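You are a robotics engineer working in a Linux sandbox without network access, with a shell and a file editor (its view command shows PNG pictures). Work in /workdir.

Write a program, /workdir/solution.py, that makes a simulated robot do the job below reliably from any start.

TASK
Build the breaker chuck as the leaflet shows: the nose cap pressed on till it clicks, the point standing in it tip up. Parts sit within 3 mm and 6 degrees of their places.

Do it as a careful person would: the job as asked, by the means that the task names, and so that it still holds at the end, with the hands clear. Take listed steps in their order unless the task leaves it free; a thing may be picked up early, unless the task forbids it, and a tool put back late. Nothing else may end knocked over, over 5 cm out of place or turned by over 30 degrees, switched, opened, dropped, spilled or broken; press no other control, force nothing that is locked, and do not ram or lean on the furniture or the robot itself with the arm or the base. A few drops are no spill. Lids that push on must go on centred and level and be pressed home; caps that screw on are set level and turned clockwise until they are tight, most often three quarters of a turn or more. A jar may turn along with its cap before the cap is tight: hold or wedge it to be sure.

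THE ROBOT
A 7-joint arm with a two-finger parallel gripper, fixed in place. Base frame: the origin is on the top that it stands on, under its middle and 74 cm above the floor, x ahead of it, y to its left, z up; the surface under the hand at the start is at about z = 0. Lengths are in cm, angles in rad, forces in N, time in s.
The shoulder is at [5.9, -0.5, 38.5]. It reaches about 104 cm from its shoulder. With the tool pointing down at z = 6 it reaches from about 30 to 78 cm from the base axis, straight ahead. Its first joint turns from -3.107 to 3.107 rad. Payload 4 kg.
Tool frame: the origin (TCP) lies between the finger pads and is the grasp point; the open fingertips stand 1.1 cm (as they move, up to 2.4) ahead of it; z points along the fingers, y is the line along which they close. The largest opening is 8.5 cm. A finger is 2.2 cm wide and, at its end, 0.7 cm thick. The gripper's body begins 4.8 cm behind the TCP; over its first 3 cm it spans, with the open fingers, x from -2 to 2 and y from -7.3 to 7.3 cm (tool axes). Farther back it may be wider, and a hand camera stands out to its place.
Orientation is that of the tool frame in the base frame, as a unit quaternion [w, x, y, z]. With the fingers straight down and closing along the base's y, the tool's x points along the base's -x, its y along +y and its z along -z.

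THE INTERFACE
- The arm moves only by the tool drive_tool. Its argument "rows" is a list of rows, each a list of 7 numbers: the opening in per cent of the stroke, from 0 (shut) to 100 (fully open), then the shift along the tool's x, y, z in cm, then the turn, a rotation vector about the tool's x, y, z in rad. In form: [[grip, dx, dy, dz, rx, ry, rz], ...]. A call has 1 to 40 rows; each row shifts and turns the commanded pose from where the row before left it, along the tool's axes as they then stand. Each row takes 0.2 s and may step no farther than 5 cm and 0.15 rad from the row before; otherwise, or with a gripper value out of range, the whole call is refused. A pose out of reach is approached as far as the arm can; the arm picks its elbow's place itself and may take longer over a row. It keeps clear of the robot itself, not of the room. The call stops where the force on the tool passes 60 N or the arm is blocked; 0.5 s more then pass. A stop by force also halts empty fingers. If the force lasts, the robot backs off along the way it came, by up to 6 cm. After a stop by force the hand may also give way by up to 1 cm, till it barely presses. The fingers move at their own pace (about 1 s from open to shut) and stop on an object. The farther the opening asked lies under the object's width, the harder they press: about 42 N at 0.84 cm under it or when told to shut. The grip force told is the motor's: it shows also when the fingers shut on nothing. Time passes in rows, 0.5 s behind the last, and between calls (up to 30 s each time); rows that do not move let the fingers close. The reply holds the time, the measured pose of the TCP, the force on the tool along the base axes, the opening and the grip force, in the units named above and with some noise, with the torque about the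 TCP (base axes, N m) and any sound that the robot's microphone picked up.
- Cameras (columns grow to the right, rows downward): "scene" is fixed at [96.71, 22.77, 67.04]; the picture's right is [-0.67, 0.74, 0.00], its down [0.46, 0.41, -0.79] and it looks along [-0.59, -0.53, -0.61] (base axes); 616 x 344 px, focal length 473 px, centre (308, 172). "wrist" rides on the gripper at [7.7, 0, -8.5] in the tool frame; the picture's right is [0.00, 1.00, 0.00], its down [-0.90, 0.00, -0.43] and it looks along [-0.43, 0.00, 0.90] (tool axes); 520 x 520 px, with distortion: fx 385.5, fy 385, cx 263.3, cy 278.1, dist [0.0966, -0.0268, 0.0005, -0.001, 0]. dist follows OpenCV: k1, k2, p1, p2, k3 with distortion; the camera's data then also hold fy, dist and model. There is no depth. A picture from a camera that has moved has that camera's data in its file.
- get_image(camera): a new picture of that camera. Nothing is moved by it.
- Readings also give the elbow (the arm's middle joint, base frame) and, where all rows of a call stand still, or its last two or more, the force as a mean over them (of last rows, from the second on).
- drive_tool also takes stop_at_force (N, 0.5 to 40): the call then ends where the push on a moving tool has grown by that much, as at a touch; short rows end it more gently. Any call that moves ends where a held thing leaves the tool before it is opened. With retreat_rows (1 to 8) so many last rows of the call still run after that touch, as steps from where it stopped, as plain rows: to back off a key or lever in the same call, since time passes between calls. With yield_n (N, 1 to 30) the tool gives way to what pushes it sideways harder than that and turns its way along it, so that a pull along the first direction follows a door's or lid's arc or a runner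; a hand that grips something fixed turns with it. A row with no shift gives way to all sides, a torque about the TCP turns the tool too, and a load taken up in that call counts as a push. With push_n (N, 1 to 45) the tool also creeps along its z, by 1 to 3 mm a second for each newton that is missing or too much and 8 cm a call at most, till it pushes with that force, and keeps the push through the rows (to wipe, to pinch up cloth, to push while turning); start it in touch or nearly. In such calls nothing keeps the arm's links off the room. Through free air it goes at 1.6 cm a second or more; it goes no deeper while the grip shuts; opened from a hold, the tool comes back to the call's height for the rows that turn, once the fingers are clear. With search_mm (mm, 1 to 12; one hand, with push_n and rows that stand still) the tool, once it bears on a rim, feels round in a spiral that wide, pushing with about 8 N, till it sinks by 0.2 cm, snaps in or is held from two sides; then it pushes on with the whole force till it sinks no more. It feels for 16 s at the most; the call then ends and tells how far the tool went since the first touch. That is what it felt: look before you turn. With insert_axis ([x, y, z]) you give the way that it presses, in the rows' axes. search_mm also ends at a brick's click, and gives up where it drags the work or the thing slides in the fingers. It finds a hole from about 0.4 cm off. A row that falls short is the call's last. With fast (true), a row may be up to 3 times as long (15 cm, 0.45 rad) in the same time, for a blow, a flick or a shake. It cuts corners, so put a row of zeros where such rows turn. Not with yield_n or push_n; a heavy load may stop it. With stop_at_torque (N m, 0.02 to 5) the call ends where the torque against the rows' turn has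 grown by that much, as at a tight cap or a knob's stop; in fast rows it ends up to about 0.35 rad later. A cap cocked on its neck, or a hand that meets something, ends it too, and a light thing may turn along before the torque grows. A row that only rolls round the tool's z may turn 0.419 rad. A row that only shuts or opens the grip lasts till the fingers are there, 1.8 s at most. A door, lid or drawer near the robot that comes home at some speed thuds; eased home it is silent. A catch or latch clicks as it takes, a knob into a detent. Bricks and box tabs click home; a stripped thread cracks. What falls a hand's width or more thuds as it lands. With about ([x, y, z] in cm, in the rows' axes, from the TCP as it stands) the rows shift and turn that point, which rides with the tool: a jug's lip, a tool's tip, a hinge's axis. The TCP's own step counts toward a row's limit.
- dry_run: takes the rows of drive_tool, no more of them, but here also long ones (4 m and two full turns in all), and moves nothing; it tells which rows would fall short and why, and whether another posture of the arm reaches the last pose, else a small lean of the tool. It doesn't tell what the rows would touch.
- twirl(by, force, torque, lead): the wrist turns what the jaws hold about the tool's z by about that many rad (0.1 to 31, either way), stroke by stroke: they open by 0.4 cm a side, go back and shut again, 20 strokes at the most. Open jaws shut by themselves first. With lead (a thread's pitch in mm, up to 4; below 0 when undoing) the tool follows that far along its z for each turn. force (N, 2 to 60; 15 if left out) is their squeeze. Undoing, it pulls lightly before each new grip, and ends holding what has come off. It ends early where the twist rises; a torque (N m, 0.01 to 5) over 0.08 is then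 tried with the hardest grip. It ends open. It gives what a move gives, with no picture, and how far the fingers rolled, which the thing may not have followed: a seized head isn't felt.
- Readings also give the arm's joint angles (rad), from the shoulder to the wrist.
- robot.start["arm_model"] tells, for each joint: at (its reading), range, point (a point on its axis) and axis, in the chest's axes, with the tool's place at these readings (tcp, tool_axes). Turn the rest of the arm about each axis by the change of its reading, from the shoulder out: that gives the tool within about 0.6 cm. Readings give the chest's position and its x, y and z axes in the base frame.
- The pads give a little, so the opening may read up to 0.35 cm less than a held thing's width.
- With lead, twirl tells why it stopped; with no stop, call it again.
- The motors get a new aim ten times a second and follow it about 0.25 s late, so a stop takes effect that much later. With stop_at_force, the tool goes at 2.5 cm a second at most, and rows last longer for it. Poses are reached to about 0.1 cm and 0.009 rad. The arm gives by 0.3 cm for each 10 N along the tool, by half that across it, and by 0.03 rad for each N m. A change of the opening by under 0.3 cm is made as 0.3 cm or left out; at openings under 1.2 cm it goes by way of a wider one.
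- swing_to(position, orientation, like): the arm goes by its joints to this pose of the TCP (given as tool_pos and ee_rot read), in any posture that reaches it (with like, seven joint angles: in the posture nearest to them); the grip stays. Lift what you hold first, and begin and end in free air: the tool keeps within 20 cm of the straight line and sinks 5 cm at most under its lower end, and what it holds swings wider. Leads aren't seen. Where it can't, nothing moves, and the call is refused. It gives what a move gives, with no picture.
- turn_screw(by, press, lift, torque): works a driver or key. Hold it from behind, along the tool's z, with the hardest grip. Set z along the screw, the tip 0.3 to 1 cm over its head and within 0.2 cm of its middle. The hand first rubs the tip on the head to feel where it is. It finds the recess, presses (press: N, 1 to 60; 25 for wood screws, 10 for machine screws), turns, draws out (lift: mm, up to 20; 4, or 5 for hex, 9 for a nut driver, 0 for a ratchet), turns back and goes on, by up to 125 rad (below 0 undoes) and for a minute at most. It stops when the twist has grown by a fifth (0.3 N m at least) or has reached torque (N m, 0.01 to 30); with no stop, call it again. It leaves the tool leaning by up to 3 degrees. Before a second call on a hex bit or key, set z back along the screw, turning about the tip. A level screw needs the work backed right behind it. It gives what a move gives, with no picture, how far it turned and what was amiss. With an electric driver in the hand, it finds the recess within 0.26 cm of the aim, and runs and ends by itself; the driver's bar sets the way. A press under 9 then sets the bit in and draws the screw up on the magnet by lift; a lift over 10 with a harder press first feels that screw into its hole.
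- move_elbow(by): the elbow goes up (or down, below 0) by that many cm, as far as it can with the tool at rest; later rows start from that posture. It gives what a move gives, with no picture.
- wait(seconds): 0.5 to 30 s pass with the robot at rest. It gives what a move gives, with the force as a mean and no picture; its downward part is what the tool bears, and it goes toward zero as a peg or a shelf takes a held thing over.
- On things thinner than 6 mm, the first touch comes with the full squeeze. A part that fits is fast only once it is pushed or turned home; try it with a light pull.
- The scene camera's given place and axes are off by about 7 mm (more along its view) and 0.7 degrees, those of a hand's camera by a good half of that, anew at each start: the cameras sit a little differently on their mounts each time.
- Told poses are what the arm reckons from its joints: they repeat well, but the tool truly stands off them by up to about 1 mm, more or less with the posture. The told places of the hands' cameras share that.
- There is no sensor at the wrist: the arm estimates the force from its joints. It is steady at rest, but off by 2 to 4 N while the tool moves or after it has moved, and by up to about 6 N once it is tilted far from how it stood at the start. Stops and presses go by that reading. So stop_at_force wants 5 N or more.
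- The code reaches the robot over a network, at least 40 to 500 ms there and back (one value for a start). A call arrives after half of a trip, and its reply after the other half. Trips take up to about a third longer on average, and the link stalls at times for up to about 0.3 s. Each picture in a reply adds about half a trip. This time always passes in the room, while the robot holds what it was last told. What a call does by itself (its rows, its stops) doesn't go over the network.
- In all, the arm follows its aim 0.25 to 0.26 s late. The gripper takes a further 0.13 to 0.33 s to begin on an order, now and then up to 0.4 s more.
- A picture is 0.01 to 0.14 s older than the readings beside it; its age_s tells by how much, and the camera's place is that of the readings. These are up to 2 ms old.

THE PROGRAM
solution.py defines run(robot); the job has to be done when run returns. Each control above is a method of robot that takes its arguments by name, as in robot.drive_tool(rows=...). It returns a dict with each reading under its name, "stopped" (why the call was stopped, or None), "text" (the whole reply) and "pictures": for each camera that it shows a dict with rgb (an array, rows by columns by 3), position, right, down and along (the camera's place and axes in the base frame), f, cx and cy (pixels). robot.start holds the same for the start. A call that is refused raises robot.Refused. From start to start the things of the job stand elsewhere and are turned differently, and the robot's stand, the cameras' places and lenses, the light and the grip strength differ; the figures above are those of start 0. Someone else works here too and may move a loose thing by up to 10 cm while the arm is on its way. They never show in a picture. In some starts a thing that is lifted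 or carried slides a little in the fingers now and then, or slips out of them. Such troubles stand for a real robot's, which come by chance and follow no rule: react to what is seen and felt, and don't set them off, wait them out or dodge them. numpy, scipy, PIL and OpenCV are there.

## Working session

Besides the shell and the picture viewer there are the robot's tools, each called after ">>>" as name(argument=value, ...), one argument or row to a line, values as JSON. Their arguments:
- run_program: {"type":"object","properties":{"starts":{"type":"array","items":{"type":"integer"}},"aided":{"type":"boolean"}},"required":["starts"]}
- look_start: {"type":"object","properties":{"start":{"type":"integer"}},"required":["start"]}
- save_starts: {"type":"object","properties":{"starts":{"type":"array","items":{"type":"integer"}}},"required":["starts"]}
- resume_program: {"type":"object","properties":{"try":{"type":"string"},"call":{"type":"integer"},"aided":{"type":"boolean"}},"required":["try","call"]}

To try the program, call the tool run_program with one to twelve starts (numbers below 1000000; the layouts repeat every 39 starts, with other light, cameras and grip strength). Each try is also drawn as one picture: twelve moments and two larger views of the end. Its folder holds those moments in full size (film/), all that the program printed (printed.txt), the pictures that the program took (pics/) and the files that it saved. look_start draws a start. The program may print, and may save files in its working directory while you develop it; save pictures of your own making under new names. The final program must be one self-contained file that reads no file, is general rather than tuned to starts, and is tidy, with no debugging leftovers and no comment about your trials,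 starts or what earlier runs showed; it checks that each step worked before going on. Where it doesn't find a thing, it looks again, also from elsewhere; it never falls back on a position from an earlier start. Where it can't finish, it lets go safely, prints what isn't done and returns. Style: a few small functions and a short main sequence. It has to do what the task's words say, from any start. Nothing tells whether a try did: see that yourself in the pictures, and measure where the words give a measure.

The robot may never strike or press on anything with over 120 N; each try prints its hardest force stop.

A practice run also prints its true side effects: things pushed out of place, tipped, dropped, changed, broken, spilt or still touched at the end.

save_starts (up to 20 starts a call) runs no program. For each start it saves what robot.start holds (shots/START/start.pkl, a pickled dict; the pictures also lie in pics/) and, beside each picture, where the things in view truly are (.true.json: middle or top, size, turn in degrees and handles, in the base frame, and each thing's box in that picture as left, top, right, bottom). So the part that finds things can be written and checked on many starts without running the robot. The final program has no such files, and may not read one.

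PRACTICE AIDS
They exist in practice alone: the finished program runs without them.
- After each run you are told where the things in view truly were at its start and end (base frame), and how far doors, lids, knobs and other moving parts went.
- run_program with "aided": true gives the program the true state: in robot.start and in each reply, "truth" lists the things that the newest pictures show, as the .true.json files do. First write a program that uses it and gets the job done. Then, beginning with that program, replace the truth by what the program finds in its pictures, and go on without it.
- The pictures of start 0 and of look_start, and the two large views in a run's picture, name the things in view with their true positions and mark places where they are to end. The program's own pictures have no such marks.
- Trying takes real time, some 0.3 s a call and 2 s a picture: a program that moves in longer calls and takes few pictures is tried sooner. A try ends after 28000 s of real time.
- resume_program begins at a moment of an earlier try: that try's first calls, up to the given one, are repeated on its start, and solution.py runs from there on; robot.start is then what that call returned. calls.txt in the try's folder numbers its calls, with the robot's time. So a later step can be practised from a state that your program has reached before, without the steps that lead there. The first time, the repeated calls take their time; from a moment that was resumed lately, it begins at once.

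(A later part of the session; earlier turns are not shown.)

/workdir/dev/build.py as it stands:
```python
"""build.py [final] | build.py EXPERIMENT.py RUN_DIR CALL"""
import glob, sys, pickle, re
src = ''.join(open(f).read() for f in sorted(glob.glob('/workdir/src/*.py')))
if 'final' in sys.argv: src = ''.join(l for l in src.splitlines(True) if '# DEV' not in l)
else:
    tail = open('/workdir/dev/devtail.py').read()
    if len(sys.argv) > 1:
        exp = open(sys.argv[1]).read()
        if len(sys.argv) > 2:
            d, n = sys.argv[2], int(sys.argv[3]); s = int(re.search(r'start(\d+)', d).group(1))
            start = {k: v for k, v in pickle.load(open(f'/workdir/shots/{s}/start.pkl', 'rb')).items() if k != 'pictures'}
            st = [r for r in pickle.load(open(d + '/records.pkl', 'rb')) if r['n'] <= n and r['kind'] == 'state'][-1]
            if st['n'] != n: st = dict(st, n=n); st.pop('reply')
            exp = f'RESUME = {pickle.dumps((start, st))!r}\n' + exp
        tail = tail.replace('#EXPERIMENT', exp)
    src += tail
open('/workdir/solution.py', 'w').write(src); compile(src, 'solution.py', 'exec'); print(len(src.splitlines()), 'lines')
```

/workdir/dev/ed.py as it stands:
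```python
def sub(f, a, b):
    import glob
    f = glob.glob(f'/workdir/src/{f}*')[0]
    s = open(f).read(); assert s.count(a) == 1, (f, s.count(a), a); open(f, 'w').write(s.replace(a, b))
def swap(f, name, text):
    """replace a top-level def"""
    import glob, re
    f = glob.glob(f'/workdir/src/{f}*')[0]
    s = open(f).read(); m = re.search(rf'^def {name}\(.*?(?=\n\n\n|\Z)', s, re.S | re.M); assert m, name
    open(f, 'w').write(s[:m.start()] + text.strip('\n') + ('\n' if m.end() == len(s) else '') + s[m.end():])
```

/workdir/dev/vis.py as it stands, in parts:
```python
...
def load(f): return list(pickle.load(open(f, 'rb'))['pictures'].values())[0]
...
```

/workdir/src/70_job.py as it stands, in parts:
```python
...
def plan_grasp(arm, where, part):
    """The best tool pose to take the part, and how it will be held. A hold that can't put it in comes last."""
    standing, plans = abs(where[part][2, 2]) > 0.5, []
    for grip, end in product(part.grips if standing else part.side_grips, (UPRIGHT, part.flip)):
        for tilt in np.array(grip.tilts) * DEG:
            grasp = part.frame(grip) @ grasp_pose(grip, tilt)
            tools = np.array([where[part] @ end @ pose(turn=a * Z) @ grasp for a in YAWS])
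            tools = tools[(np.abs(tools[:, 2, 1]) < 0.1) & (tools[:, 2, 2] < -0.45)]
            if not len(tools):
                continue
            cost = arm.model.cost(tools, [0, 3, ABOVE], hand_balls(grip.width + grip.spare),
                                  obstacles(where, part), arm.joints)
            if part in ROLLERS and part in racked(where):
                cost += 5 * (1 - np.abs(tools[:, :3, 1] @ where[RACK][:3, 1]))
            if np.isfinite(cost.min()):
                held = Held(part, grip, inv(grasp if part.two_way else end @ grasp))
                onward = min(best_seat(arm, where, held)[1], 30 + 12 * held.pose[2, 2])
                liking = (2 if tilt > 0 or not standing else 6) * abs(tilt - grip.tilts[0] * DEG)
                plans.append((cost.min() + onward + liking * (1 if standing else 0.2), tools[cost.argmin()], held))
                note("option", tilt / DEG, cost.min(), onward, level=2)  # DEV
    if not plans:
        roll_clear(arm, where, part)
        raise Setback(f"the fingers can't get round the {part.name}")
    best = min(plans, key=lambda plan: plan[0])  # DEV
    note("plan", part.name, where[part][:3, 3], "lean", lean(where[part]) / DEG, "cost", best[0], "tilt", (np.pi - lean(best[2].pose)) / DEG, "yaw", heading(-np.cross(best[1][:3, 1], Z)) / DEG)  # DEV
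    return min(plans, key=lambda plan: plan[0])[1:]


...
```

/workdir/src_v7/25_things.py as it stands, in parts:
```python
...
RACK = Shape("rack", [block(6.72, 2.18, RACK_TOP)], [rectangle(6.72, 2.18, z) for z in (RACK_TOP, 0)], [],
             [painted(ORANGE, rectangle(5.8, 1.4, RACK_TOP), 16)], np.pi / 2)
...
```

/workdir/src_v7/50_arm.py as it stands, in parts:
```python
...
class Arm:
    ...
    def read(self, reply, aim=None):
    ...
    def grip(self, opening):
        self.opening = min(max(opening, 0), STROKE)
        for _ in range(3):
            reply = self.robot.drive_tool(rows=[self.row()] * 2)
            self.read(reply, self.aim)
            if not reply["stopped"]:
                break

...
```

View /workdir/view/a.png

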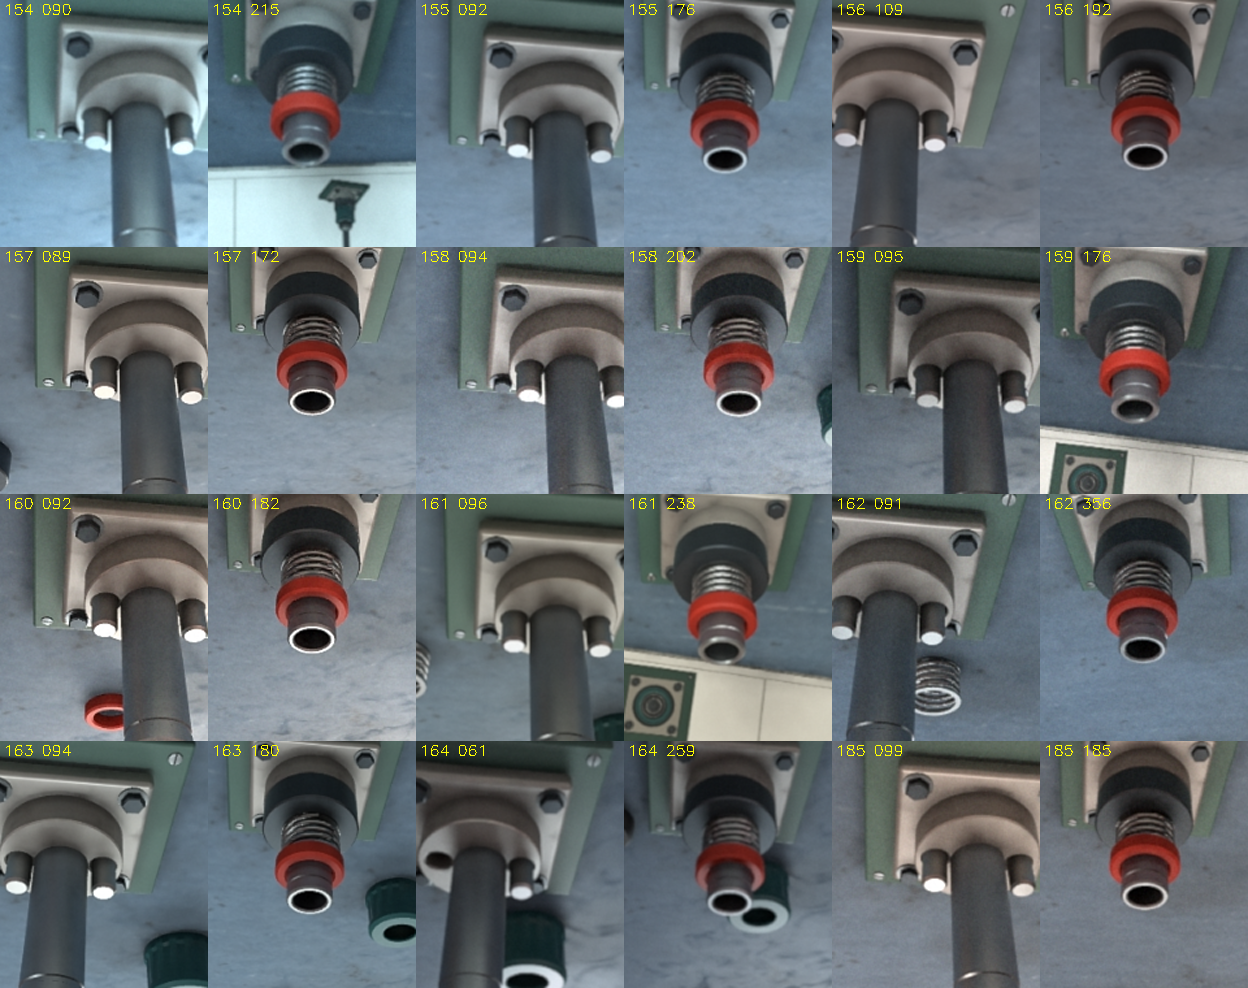

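```bash
cd /workdir && cat > dev/pp.py <<'E'
"""pp.py NCOLS SCALE run:n,n  (picture numbers)"""
import sys, cv2, json, numpy as np
T=[]; k=float(sys.argv[2])
for a in sys.argv[3:]:
    d,ns=a.split(':')
    for n in ns.split(','):
        f=f'/workdir/runs/{d}/pics/{int(n):03d}_wrist'
        im=cv2.resize(cv2.imread(f+'.png'),None,fx=k,fy=k,interpolation=cv2.INTER_AREA)
        j=json.load(open(f+'.json'))
        cv2.putText(im,f"{d[-3:]} {n} {[round(v) for v in j['position']]}",(3,14),0,0.45,(0,255,255),1); T.append(im)
c=int(sys.argv[1])
while len(T)%c: T.append(0*T[0])
cv2.imwrite('/workdir/view/a.png',np.vstack([np.hstack(T[i:i+c]) for i in range(0,len(T),c)]))
E
python dev/pp.py 4 0.7 037_start164:129,132,137,140 037_start162:161,165,169,172,175,180,184,187 && python - <<'E'
import json
for n in (161,165,169,172,175,180,184,187,195,197,203,206,210,217,220,224,227,231,238,241,245,251,255,259,262,264,267,272,277,279,284,287,292,294,299,316,322,326,330,334,338,342,345,347,356):
    j=json.load(open(f'/workdir/runs/037_start162/pics/{n:03d}_wrist.json'))
    print(n,[round(v,2) for v in j['position']],[round(v,2) for v in j['along']])
E
```

```text
161 [21.0, -48.6, 11.44] [0.0, 0.43, -0.9]
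165 [20.96, -48.55, 19.47] [0.0, 0.43, -0.9]
169 [44.1, -38.42, 27.85] [-0.22, 0.32, -0.92]
172 [40.33, -32.56, 40.01] [-0.0, 0.01, -1.0]
175 [39.19, -32.24, 20.01] [0.44, 0.25, -0.86]
180 [55.99, -22.53, 21.72] [-0.3, -0.18, -0.94]
184 [51.95, -22.46, 21.42] [-0.1, -0.17, -0.98]
187 [53.07, -35.94, 17.59] [-0.32, 0.56, -0.77]
195 [48.04, -27.71, 40.01] [-0.0, -0.0, -1.0]
197 [46.08, -37.65, 20.01] [0.13, 0.49, -0.86]
203 [52.01, -15.49, 20.06] [-0.13, -0.49, -0.86]
206 [52.7, -22.68, 21.39] [-0.12, -0.16, -0.98]
210 [51.73, -36.43, 17.52] [-0.25, 0.59, -0.76]
217 [47.9, -27.79, 40.03] [-0.01, 0.0, -1.0]
220 [49.02, -37.95, 20.04] [0.0, 0.51, -0.86]
224 [48.97, -15.11, 20.01] [0.0, -0.51, -0.86]
227 [52.26, -22.33, 21.38] [-0.11, -0.17, -0.98]
231 [52.03, -36.31, 17.51] [-0.27, 0.59, -0.76]
238 [47.82, -27.72, 40.02] [-0.0, 0.01, -1.0]
241 [57.15, -34.63, 20.03] [-0.36, 0.36, -0.86]
245 [45.09, -19.67, 21.72] [0.17, -0.31, -0.94]
251 [52.82, -36.05, 17.58] [-0.31, 0.56, -0.77]
255 [52.8, -35.91, 9.62] [-0.31, 0.56, -0.77]
259 [52.67, -35.92, 17.59] [-0.31, 0.56, -0.77]
262 [56.54, -22.64, 27.14] [-0.35, 0.07, -0.93]
264 [55.44, -21.97, 24.32] [-0.27, 0.02, -0.96]
267 [54.25, -21.17, 24.86] [-0.18, -0.04, -0.98]
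272 [54.15, -20.76, 24.96] [-0.16, -0.07, -0.98]
277 [52.81, -20.21, 25.31] [-0.07, -0.11, -0.99]
279 [50.56, -19.4, 25.5] [0.09, -0.16, -0.98]
284 [50.54, -19.57, 25.48] [0.1, -0.16, -0.98]
287 [47.83, -18.18, 25.09] [0.29, -0.23, -0.93]
292 [47.5, -18.09, 25.03] [0.31, -0.23, -0.92]
294 [47.35, -18.12, 24.86] [0.33, -0.23, -0.91]
299 [47.04, -17.95, 24.75] [0.35, -0.25, -0.9]
316 [60.44, -7.29, 21.9] [0.46, 0.12, -0.88]
322 [63.02, -6.7, 40.09] [-0.01, 0.0, -1.0]
326 [56.59, -10.17, 20.01] [0.44, 0.25, -0.86]
330 [76.31, 1.32, 20.03] [-0.44, -0.26, -0.86]
334 [74.06, -3.98, 19.43] [-0.41, -0.11, -0.9]
338 [74.03, -3.9, 11.53] [-0.41, -0.11, -0.9]
342 [74.05, -3.9, 19.46] [-0.41, -0.11, -0.9]
345 [58.33, -21.26, 26.45] [-0.45, -0.0, -0.9]
347 [58.27, -21.07, 23.02] [-0.45, -0.01, -0.9]
356 [50.51, -41.65, 26.89] [0.0, 0.77, -0.64]
```

View /workdir/view/a.png

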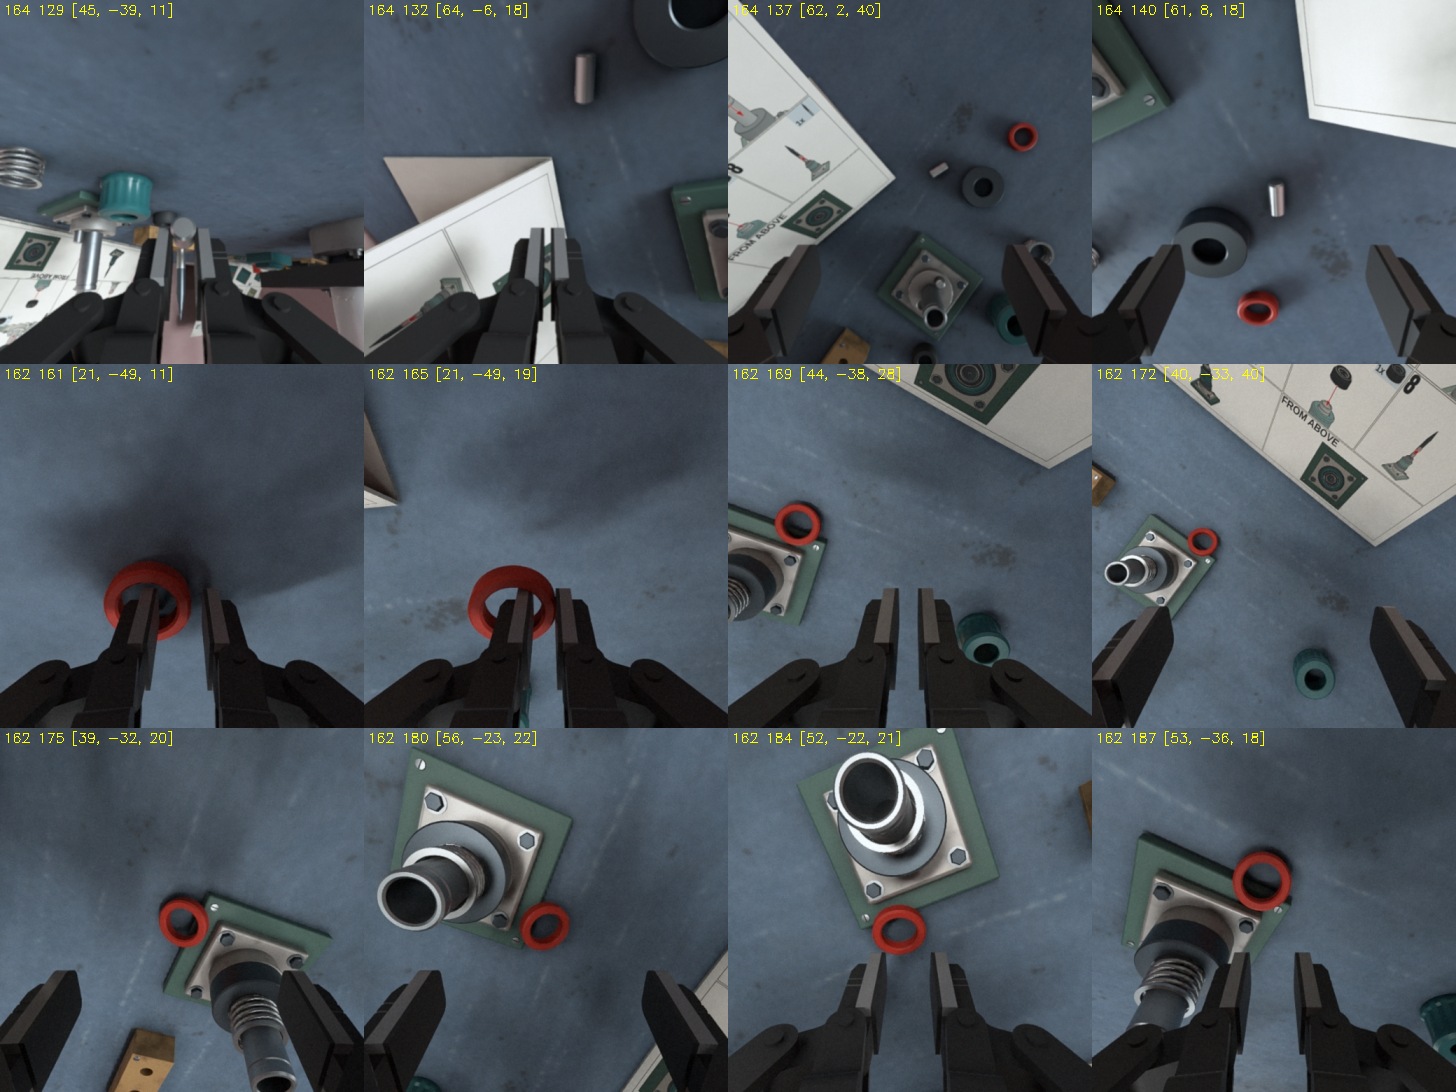

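```bash
cd /workdir && python - <<'E'
import json,glob
for f in sorted(glob.glob('/workdir/runs/037_start161/pics/*_wrist.json')):
    n=int(f.split('/')[-1][:3])
    if 90<n<200:
        j=json.load(open(f)); print(n,[round(v,2) for v in j['position']],[round(v,2) for v in j['along']])
E
ls runs/037_start161/pics | head -0; sed -n 85,150p runs/037_start161/calls.txt | tr '\n' ';'
```

```text
96 [52.91, 47.0, 18.92] [0.2, -0.75, -0.64]
99 [56.74, 43.74, 21.11] [-0.17, -0.17, -0.97]
104 [56.7, 43.7, 13.06] [-0.17, -0.17, -0.97]
108 [56.7, 43.73, 21.05] [-0.17, -0.17, -0.97]
112 [64.69, 31.9, 28.22] [-0.21, -0.1, -0.97]
114 [64.69, 31.87, 24.69] [-0.21, -0.1, -0.97]
120 [64.79, 31.96, 24.72] [-0.21, -0.1, -0.97]
122 [62.42, 30.82, 25.0] [-0.02, -0.01, -1.0]
128 [62.27, 30.92, 25.16] [-0.02, -0.01, -1.0]
134 [62.39, 30.69, 25.09] [-0.01, -0.0, -1.0]
139 [62.39, 30.97, 25.1] [-0.01, -0.01, -1.0]
145 [62.35, 30.9, 22.67] [-0.01, -0.01, -1.0]
157 [57.85, -0.13, 21.05] [-0.0, 0.23, -0.97]
161 [57.8, -0.03, 13.05] [-0.0, 0.23, -0.97]
166 [57.82, -0.0, 21.05] [0.0, 0.23, -0.97]
169 [64.15, 26.4, 28.3] [-0.19, 0.13, -0.97]
171 [64.12, 26.39, 24.8] [-0.19, 0.13, -0.97]
181 [54.68, 47.93, 20.37] [0.2, -0.75, -0.64]
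187 [53.38, 19.05, 22.38] [-0.23, 0.22, -0.95]
191 [53.4, 18.93, 14.38] [-0.23, 0.22, -0.95]
196 [53.45, 18.97, 22.43] [-0.23, 0.22, -0.95]
199 [60.13, 28.48, 29.49] [-0.14, 0.29, -0.95]
85 197.6 s swing_to;86 199.7 s swing_to;87 200.0 s get_image;88 202.7 s drive_tool;89 203.0 s get_image;90 204.5 s drive_tool;91 209.0 s drive_tool;92 210.6 s drive_tool;93 212.6 s drive_tool;94 212.9 s get_image;95 215.6 s drive_tool;96 215.9 s get_image;97 217.3 s drive_tool;98 221.1 s drive_tool;99 223.0 s drive_tool;100 225.0 s drive_tool;101 225.3 s get_image;102 226.8 s drive_tool;103 230.5 s drive_tool;104 232.4 s drive_tool;105 234.2 s drive_tool;106 234.6 s get_image;107 236.0 s drive_tool;108 239.6 s drive_tool;109 241.5 s drive_tool;110 243.3 s drive_tool;111 243.6 s get_image;112 245.1 s drive_tool;113 248.7 s drive_tool;114 250.5 s drive_tool;115 251.7 s drive_tool;116 252.0 s get_image;117 254.2 s drive_tool;118 255.8 s swing_to;119 259.7 s swing_to;120 263.6 s swing_to;121 272.6 s drive_tool;122 274.2 s drive_tool;123 276.0 s drive_tool;124 277.7 s drive_tool;125 279.8 s swing_to;126 280.0 s get_image;127 282.8 s drive_tool;128 286.1 s drive_tool;129 288.5 s drive_tool;130 288.8 s get_image;131 291.0 s drive_tool;132 293.0 s drive_tool;133 294.4 s drive_tool;134 294.8 s get_image;135 298.3 s swing_to;136 300.4 s swing_to;137 300.8 s get_image;138 303.5 s drive_tool;139 303.8 s get_image;140 305.3 s drive_tool;141 314.1 s drive_tool;142 315.6 s drive_tool;143 317.0 s drive_tool;144 319.0 s drive_tool;145 320.6 s drive_tool;146 325.8 s swing_to;147 330.2 s swing_to;148 330.5 s get_image;149 332.8 s drive_tool;150 334.2 s swing_to;
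```

```bash
cd /workdir && python dev/pp.py 4 0.7 037_start161:104,108,112,114,120,122,128,145,157,166,171 037_start164:179
```

```text
(no output)
```

View /workdir/view/a.png

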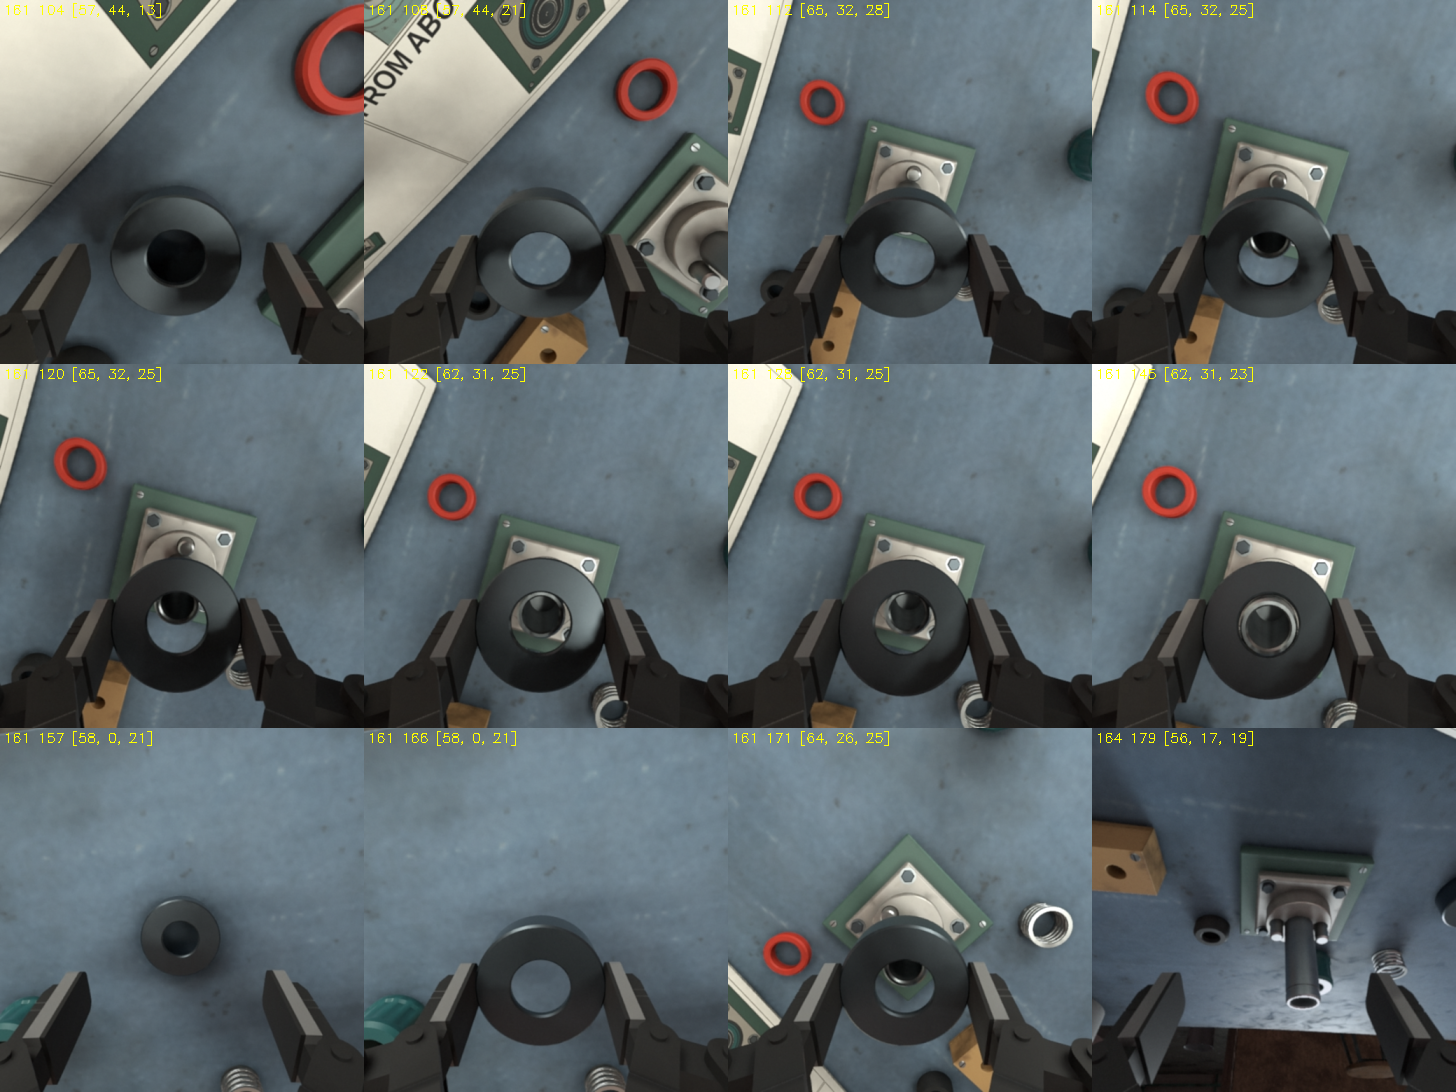

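```bash
cd /workdir && python - <<'E'
exec(open('/workdir/dev/ed.py').read())
sub('70', """                cost += 5 * (1 - np.abs(tools[:, :3, 1] @ where[RACK][:3, 1]))
""", """                cost += 5 * (1 - np.abs(tools[:, :3, 1] @ where[RACK][:3, 1]))
            if grip.offset and abs(where[part][2, 2]) < 0.98:
                cost += 25      # a ring that leans is better put down flat before it is taken by its wall
""")
E
python dev/build.py; cat dev/devtail.py
```

```text
1555 lines


def lean(T):
    return np.arccos(np.clip(T[2, 2], -1, 1))


def wrap(angle):
    return (angle + np.pi) % (2 * np.pi) - np.pi


np.set_printoptions(precision=2, suppress=True, linewidth=250)
_N = [0]; _LOG = []; ECHO = False
def note(*a, level=0):
    s = ' '.join(str(round(float(x), 2) if isinstance(x, (float, np.floating)) else np.array(x) if isinstance(x, list) and x and isinstance(x[0], (float, np.floating)) else x) for x in a)
    if level <= 1: _LOG.append(f'[{_N[0]}] {s}')
    if level < 0 or ECHO and level < 1: print(f'[{_N[0]}] {s}', flush=True)
_T = [[]]; _R = []
def record(kind, **kw): _R.append(dict(kind=kind, n=_N[0], truth=_T[0], **kw))
def state(arm, where, label):
    record('state', label=label, where={k.name: v.copy() for k, v in where.items()}, mount=arm.mount, opening=arm.opening, aim=arm.aim, tool=arm.tool, width=arm.width, reply={k: v for k, v in arm.reply.items() if k not in ('pictures', 'truth')})
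def truth(arm, part):
    key = {'point': 'breaker point'}.get(part.name, ' '.join(part.name.split()[-2:]))
    ts = [t for t in _T[0] if key in t['name']]
    if not ts: return ''
    t = min(ts, key=lambda t: np.linalg.norm(np.array(t['centre']) - arm.tool[:3, 3]))
    return f"TRUE {t['centre']} tilt {t['tilt']} in tool {apply(inv(arm.tool), t['centre'])}"
class _Spy:
    def __init__(s, r): s.r = r; s.start = r.start; s.Refused = r.Refused
    def __getattr__(s, k):
        def f(**kw):
            o = getattr(s.r, k)(**kw); _N[0] += 1
            if 'truth' in o: _T[0] = o['truth']
            if o.get('heard'): note('HEARD', o['heard'])
            if o.get('stopped'): note('STOP', o['stopped'][:110], level=1)
            return o
        return f
def resumed(robot):
    import pickle
    start, st = pickle.loads(RESUME)
    _N[0] = st['n']; robot.start = start
    arm = Arm(robot); arm.mount, arm.opening = st['mount'], st.get('opening', st['width'])
    arm.read(st['reply'], st['aim']) if 'reply' in st else arm.read(robot.wait(seconds=.5))
    things = {t.name: t for t in [SPINDLE, RACK, LEAFLET, *STEPS]}
    return arm, {things[k]: v for k, v in st['where'].items()}, st
#EXPERIMENT
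_run = run
def run(robot):
    import traceback, time, pickle
    t = time.process_time()
    try: _run(_Spy(robot))
    except Exception: note(traceback.format_exc(), level=-1)
    pickle.dump(_R, open('records.pkl', 'wb')); open('log.txt', 'w').write('\n'.join(_LOG) + '\n')
    print('calls', _N[0], 'cpu', round(time.process_time() - t))
```

>>> run_program(
  starts=[161,162],
  aided=true,
)

```text
start 161: the program ran to its end; ended at 526 s after 250 calls; force stops 0; side effects: none; picture: runs/038_start161/film.png
truly, at the start (base frame, cm): locking roller middle [40.3, 30.6, 3.4], turned 9.0 degrees; locking roller middle [44.5, 31.3, 3.4], turned 9.0 degrees; locking ring middle [52.7, 39.9, 1.1], turned -30.0 degrees; coil spring middle [52.4, 19.8, 1.2], turned 119.0 degrees; buffer ring middle [63.7, 40.5, 0.6], turned 156.0 degrees; grip sleeve middle [70.2, 13.6, 2.0], turned -154.0 degrees; short breaker point middle [35.8, 29.9, 8.4], turned 9.0 degrees; rubber nose cap middle [43.1, 38.0, 0.9], turned 21.0 degrees; chuck leaflet middle [51.2, 55.4, 13.3], turned -1.0 degrees
truly, at the end (base frame, cm): locking ring middle [59.6, 29.6, 4.7], turned -51.0 degrees; grip sleeve middle [59.6, 29.6, 7.7], turned -130.0 degrees; short breaker point middle [59.5, 29.6, 14.0], turned 39.0 degrees; rubber nose cap middle [59.5, 29.6, 10.8], turned 41.0 degrees
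[185] SETBACK the nose cap slipped in the fingers TRUE [44.4, 37.8, 0.9] tilt 0 in tool [-3.28  0.89 11.42]
Trying again: the nose cap slipped in the fingers.
The chuck is built.
calls 250 cpu 44

start 162: the program ran to its end; ended at 526 s after 269 calls; force stops 0; side effects: none; picture: runs/038_start162/film.png
truly, at the start (base frame, cm): locking roller middle [69.7, -20.6, 3.4], turned -171.0 degrees; locking roller middle [65.5, -21.3, 3.4], turned -171.0 degrees; locking ring middle [43.3, -32.0, 1.1], turned -4.0 degrees; coil spring middle [45.8, -9.6, 1.2], turned 141.0 degrees; buffer ring middle [22.5, -41.0, 0.6], turned -57.0 degrees; grip sleeve middle [25.0, -24.7, 2.0], turned -76.0 degrees; short breaker point middle [74.2, -19.9, 8.4], turned -171.0 degrees; rubber nose cap middle [86.5, -11.9, 0.9], turned 5.0 degrees; chuck leaflet middle [53.0, -50.7, 13.3], turned -174.0 degrees
truly, at the end (base frame, cm): locking ring middle [50.5, -19.7, 4.7], turned 20.0 degrees; grip sleeve middle [50.5, -19.7, 7.7], turned 6.0 degrees; short breaker point middle [50.4, -19.6, 14.0], turned -171.0 degrees; rubber nose cap middle [50.5, -19.6, 10.7], turned -106.0 degrees
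[59] SETBACK the second locking roller slipped in the fingers TRUE [58.8, -20.8, 1.4] tilt 173 in tool [ 2.91 -1.17 22.79]
Trying again: the second locking roller slipped in the fingers.
The chuck is built.
calls 269 cpu 38
```

```bash
cd /workdir && grep -n -A22 "plan locking ring" runs/038_start161/log.txt | cut -c1-260 | head -60; grep -c push runs/038_start161/log.txt; grep "push" runs/038_start161/log.txt runs/038_start162/log.txt | cut -c1-140
```

```text
73:[73] plan locking ring [52.67 39.84  0.  ] lean 0.0 cost 1.19 tilt 12.0 yaw 45.0
74-[74] travel [52.55 39.73 11.2 ] cost 0.0 lifts 0.0 0.0 1 q [ 0.7   0.91  0.    1.48 -0.04  0.55  0.12]
75-[76] refresh buffer ring 0.95 [63.58 40.52 -0.  ] [ 0.   -0.05 -0.  ] 0
76-[76] refresh nose cap 0.79 [43.28 37.99 -0.  ] [ 0.36  0.03 -0.  ] 0
77-[76] close locking ring 0.78 [52.71 39.84 -0.  ] 0.0 [0.78 0.43 0.46 0.5 ]
78:[76] plan locking ring [52.71 39.84 -0.  ] lean 0.0 cost 0.77 tilt 12.0 yaw 45.0
79-[80] between [-0.   -0.05  0.44] 0.7 TRUE [52.7, 39.9, 1.1] tilt 0 in tool [-0.2  -0.09  2.01]
80-[81] gripped 5.96 19.8 off [-0.02  0.02  0.03]
81-[84] in hand [ 0.01  0.01 -0.01] 0.15 [0.68 0.67 0.7 ] w 5.96 19.0 TRUE [52.7, 39.8, 9.1] tilt 0 in tool [-0.25  0.02  2.07] 
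82-[84] travel [59.38 29.55 18.31] cost 0.7 lifts 0.0 0.15 2 q [ 0.51  0.79  0.    1.44  0.03  0.7  -0.11]
83-[87] in hand [ 0.01 -0.   -0.  ] 0.08 [0.64 0.64 0.7 ] w 5.96 19.1 TRUE [59.6, 29.6, 16.2] tilt 0 in tool [-0.21  0.03  2.13] 
84-[89] in hand [-0.    0.01  0.  ] -0.02 [0.61 0.63 0.65] w 5.96 19.1 TRUE [59.6, 29.6, 12.7] tilt 0 in tool [-0.22  0.04  2.07] 
85-[89] line up [-0.04  0.02  0.04] spindle [-0.04  0.02  0.01] aim off [ 0.01  0.   -0.04] [-0.23 -0.06  0.15]
86-[91] push [ 0.05  0.04 -0.05] [-1.5 -2.   4.5] 5.96 True
87-[94] look [59.53 29.62  4.65] [105. -25.   1.] 0.26
88-[95] travel [57.34 37.79 15.9 ] cost 0.0 lifts 0.0 0.0 1 q [0.81 1.22 0.   0.65 0.37 1.52 0.96]
89-[97] TRUE [59.6, 29.6, 4.7] tilt 0 in tool [-2.99  0.06 13.72]
90-[97] check locking ring 0.67 [0.4]
91-[97] plan coil spring [52.42 19.91  0.  ] lean 0.0 cost 2.37 tilt 44.0 yaw 135.0
92-[98] travel [53.02 19.31 10.93] cost 0.3 lifts 0.15 0.0 3 q [ 0.06  1.19  0.    1.12 -0.56  1.43  2.54]
93-[102] refresh nose cap 0.8 [43.15 37.8  -0.  ] [-0.12 -0.2   0.  ] 0
94-[102] close coil spring 0.75 [52.41 19.85 -0.  ] 0.0 [0.75 0.29]
95-[102] plan coil spring [52.41 19.85 -0.  ] lean 0.0 cost 1.83 tilt 44.0 yaw 135.0
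96-[106] between [-0.02  0.    0.23] 0.98 TRUE [52.4, 19.8, 1.2] tilt 0 in tool [-0.59  0.01  1.83]
97-[107] gripped 3.61 19.6 off [-0.02  0.03 -0.06]
98-[110] in hand [ 0.    0.   -0.01] -0.03 [0.94 0.94 0.94] w 3.61 18.3 TRUE [52.4, 19.8, 9.2] tilt 0 in tool [-0.62 -0.07  1.84] 
99-[110] travel [59.87 28.85 18.04] cost 0.22 lifts 0.0 0.15 2 q [ 0.14  1.09  0.    1.07 -0.76  1.32  2.18]
100-[113] in hand [-0. -0. -0.] -0.03 [0.94 0.95 0.95] w 3.61 19.5 TRUE [59.5, 29.6, 16.3] tilt 0 in tool [-0.66 -0.03  1.8 ] 
8
runs/038_start161/log.txt:[40] push [ 0.01  0.02 -0.01] [ 0.  -1.5  1.8] 1.2 True
runs/038_start161/log.txt:[66] push [0.02 0.01 0.02] [ 0.5 -0.3  4. ] 1.2 True
runs/038_start161/log.txt:[91] push [ 0.05  0.04 -0.05] [-1.5 -2.   4.5] 5.96 True
runs/038_start161/log.txt:[117] push [ 0.09 -0.05  0.03] [ 1.3 -0.4 -0.6] 3.61 True
runs/038_start161/log.txt:[143] push [-0.02 -0.03  0.  ] [ 1.4 -1.   4.8] 1.13 True
runs/038_start161/log.txt:[167] push [ 0.13  0.01 -0.01] [ 0.1 -1.4  5.9] 5.31 True
runs/038_start161/log.txt:[216] push [-0.    0.01  0.06] [0.4 0.6 4.8] 3.8 True
runs/038_start161/log.txt:[243] push [ 0.07 -0.01 -0.03] [ 0.3 -1.5  5.5] 1.79 True
runs/038_start162/log.txt:[41] push [ 0.01  0.   -0.02] [0.6 0.6 2.1] 1.2 True
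runs/038_start162/log.txt:[92] push [ 0.01  0.03 -0.02] [ 0.7 -0.6 -0.7] 1.2 True
runs/038_start162/log.txt:[118] push [-0.03 -0.02  0.02] [-0.8  0.   3.6] 5.96 True
runs/038_start162/log.txt:[145] push [ 0.02 -0.01  0.01] [-0.8  1.1  4.4] 3.56 True
runs/038_start162/log.txt:[170] push [-0.01  0.   -0.03] [-0.5 -0.6  0.1] 1.08 True
runs/038_start162/log.txt:[208] push [-0.   -0.13  0.02] [-1.7  0.   5. ] 5.36 True
runs/038_start162/log.txt:[234] push [ 0.02  0.03 -0.11] [-0.6 -0.7 -0.5] 3.84 True
runs/038_start162/log.txt:[262] push [ 0.04 -0.03 -0.06] [-1.4  0.6  1.9] 1.76 True
```

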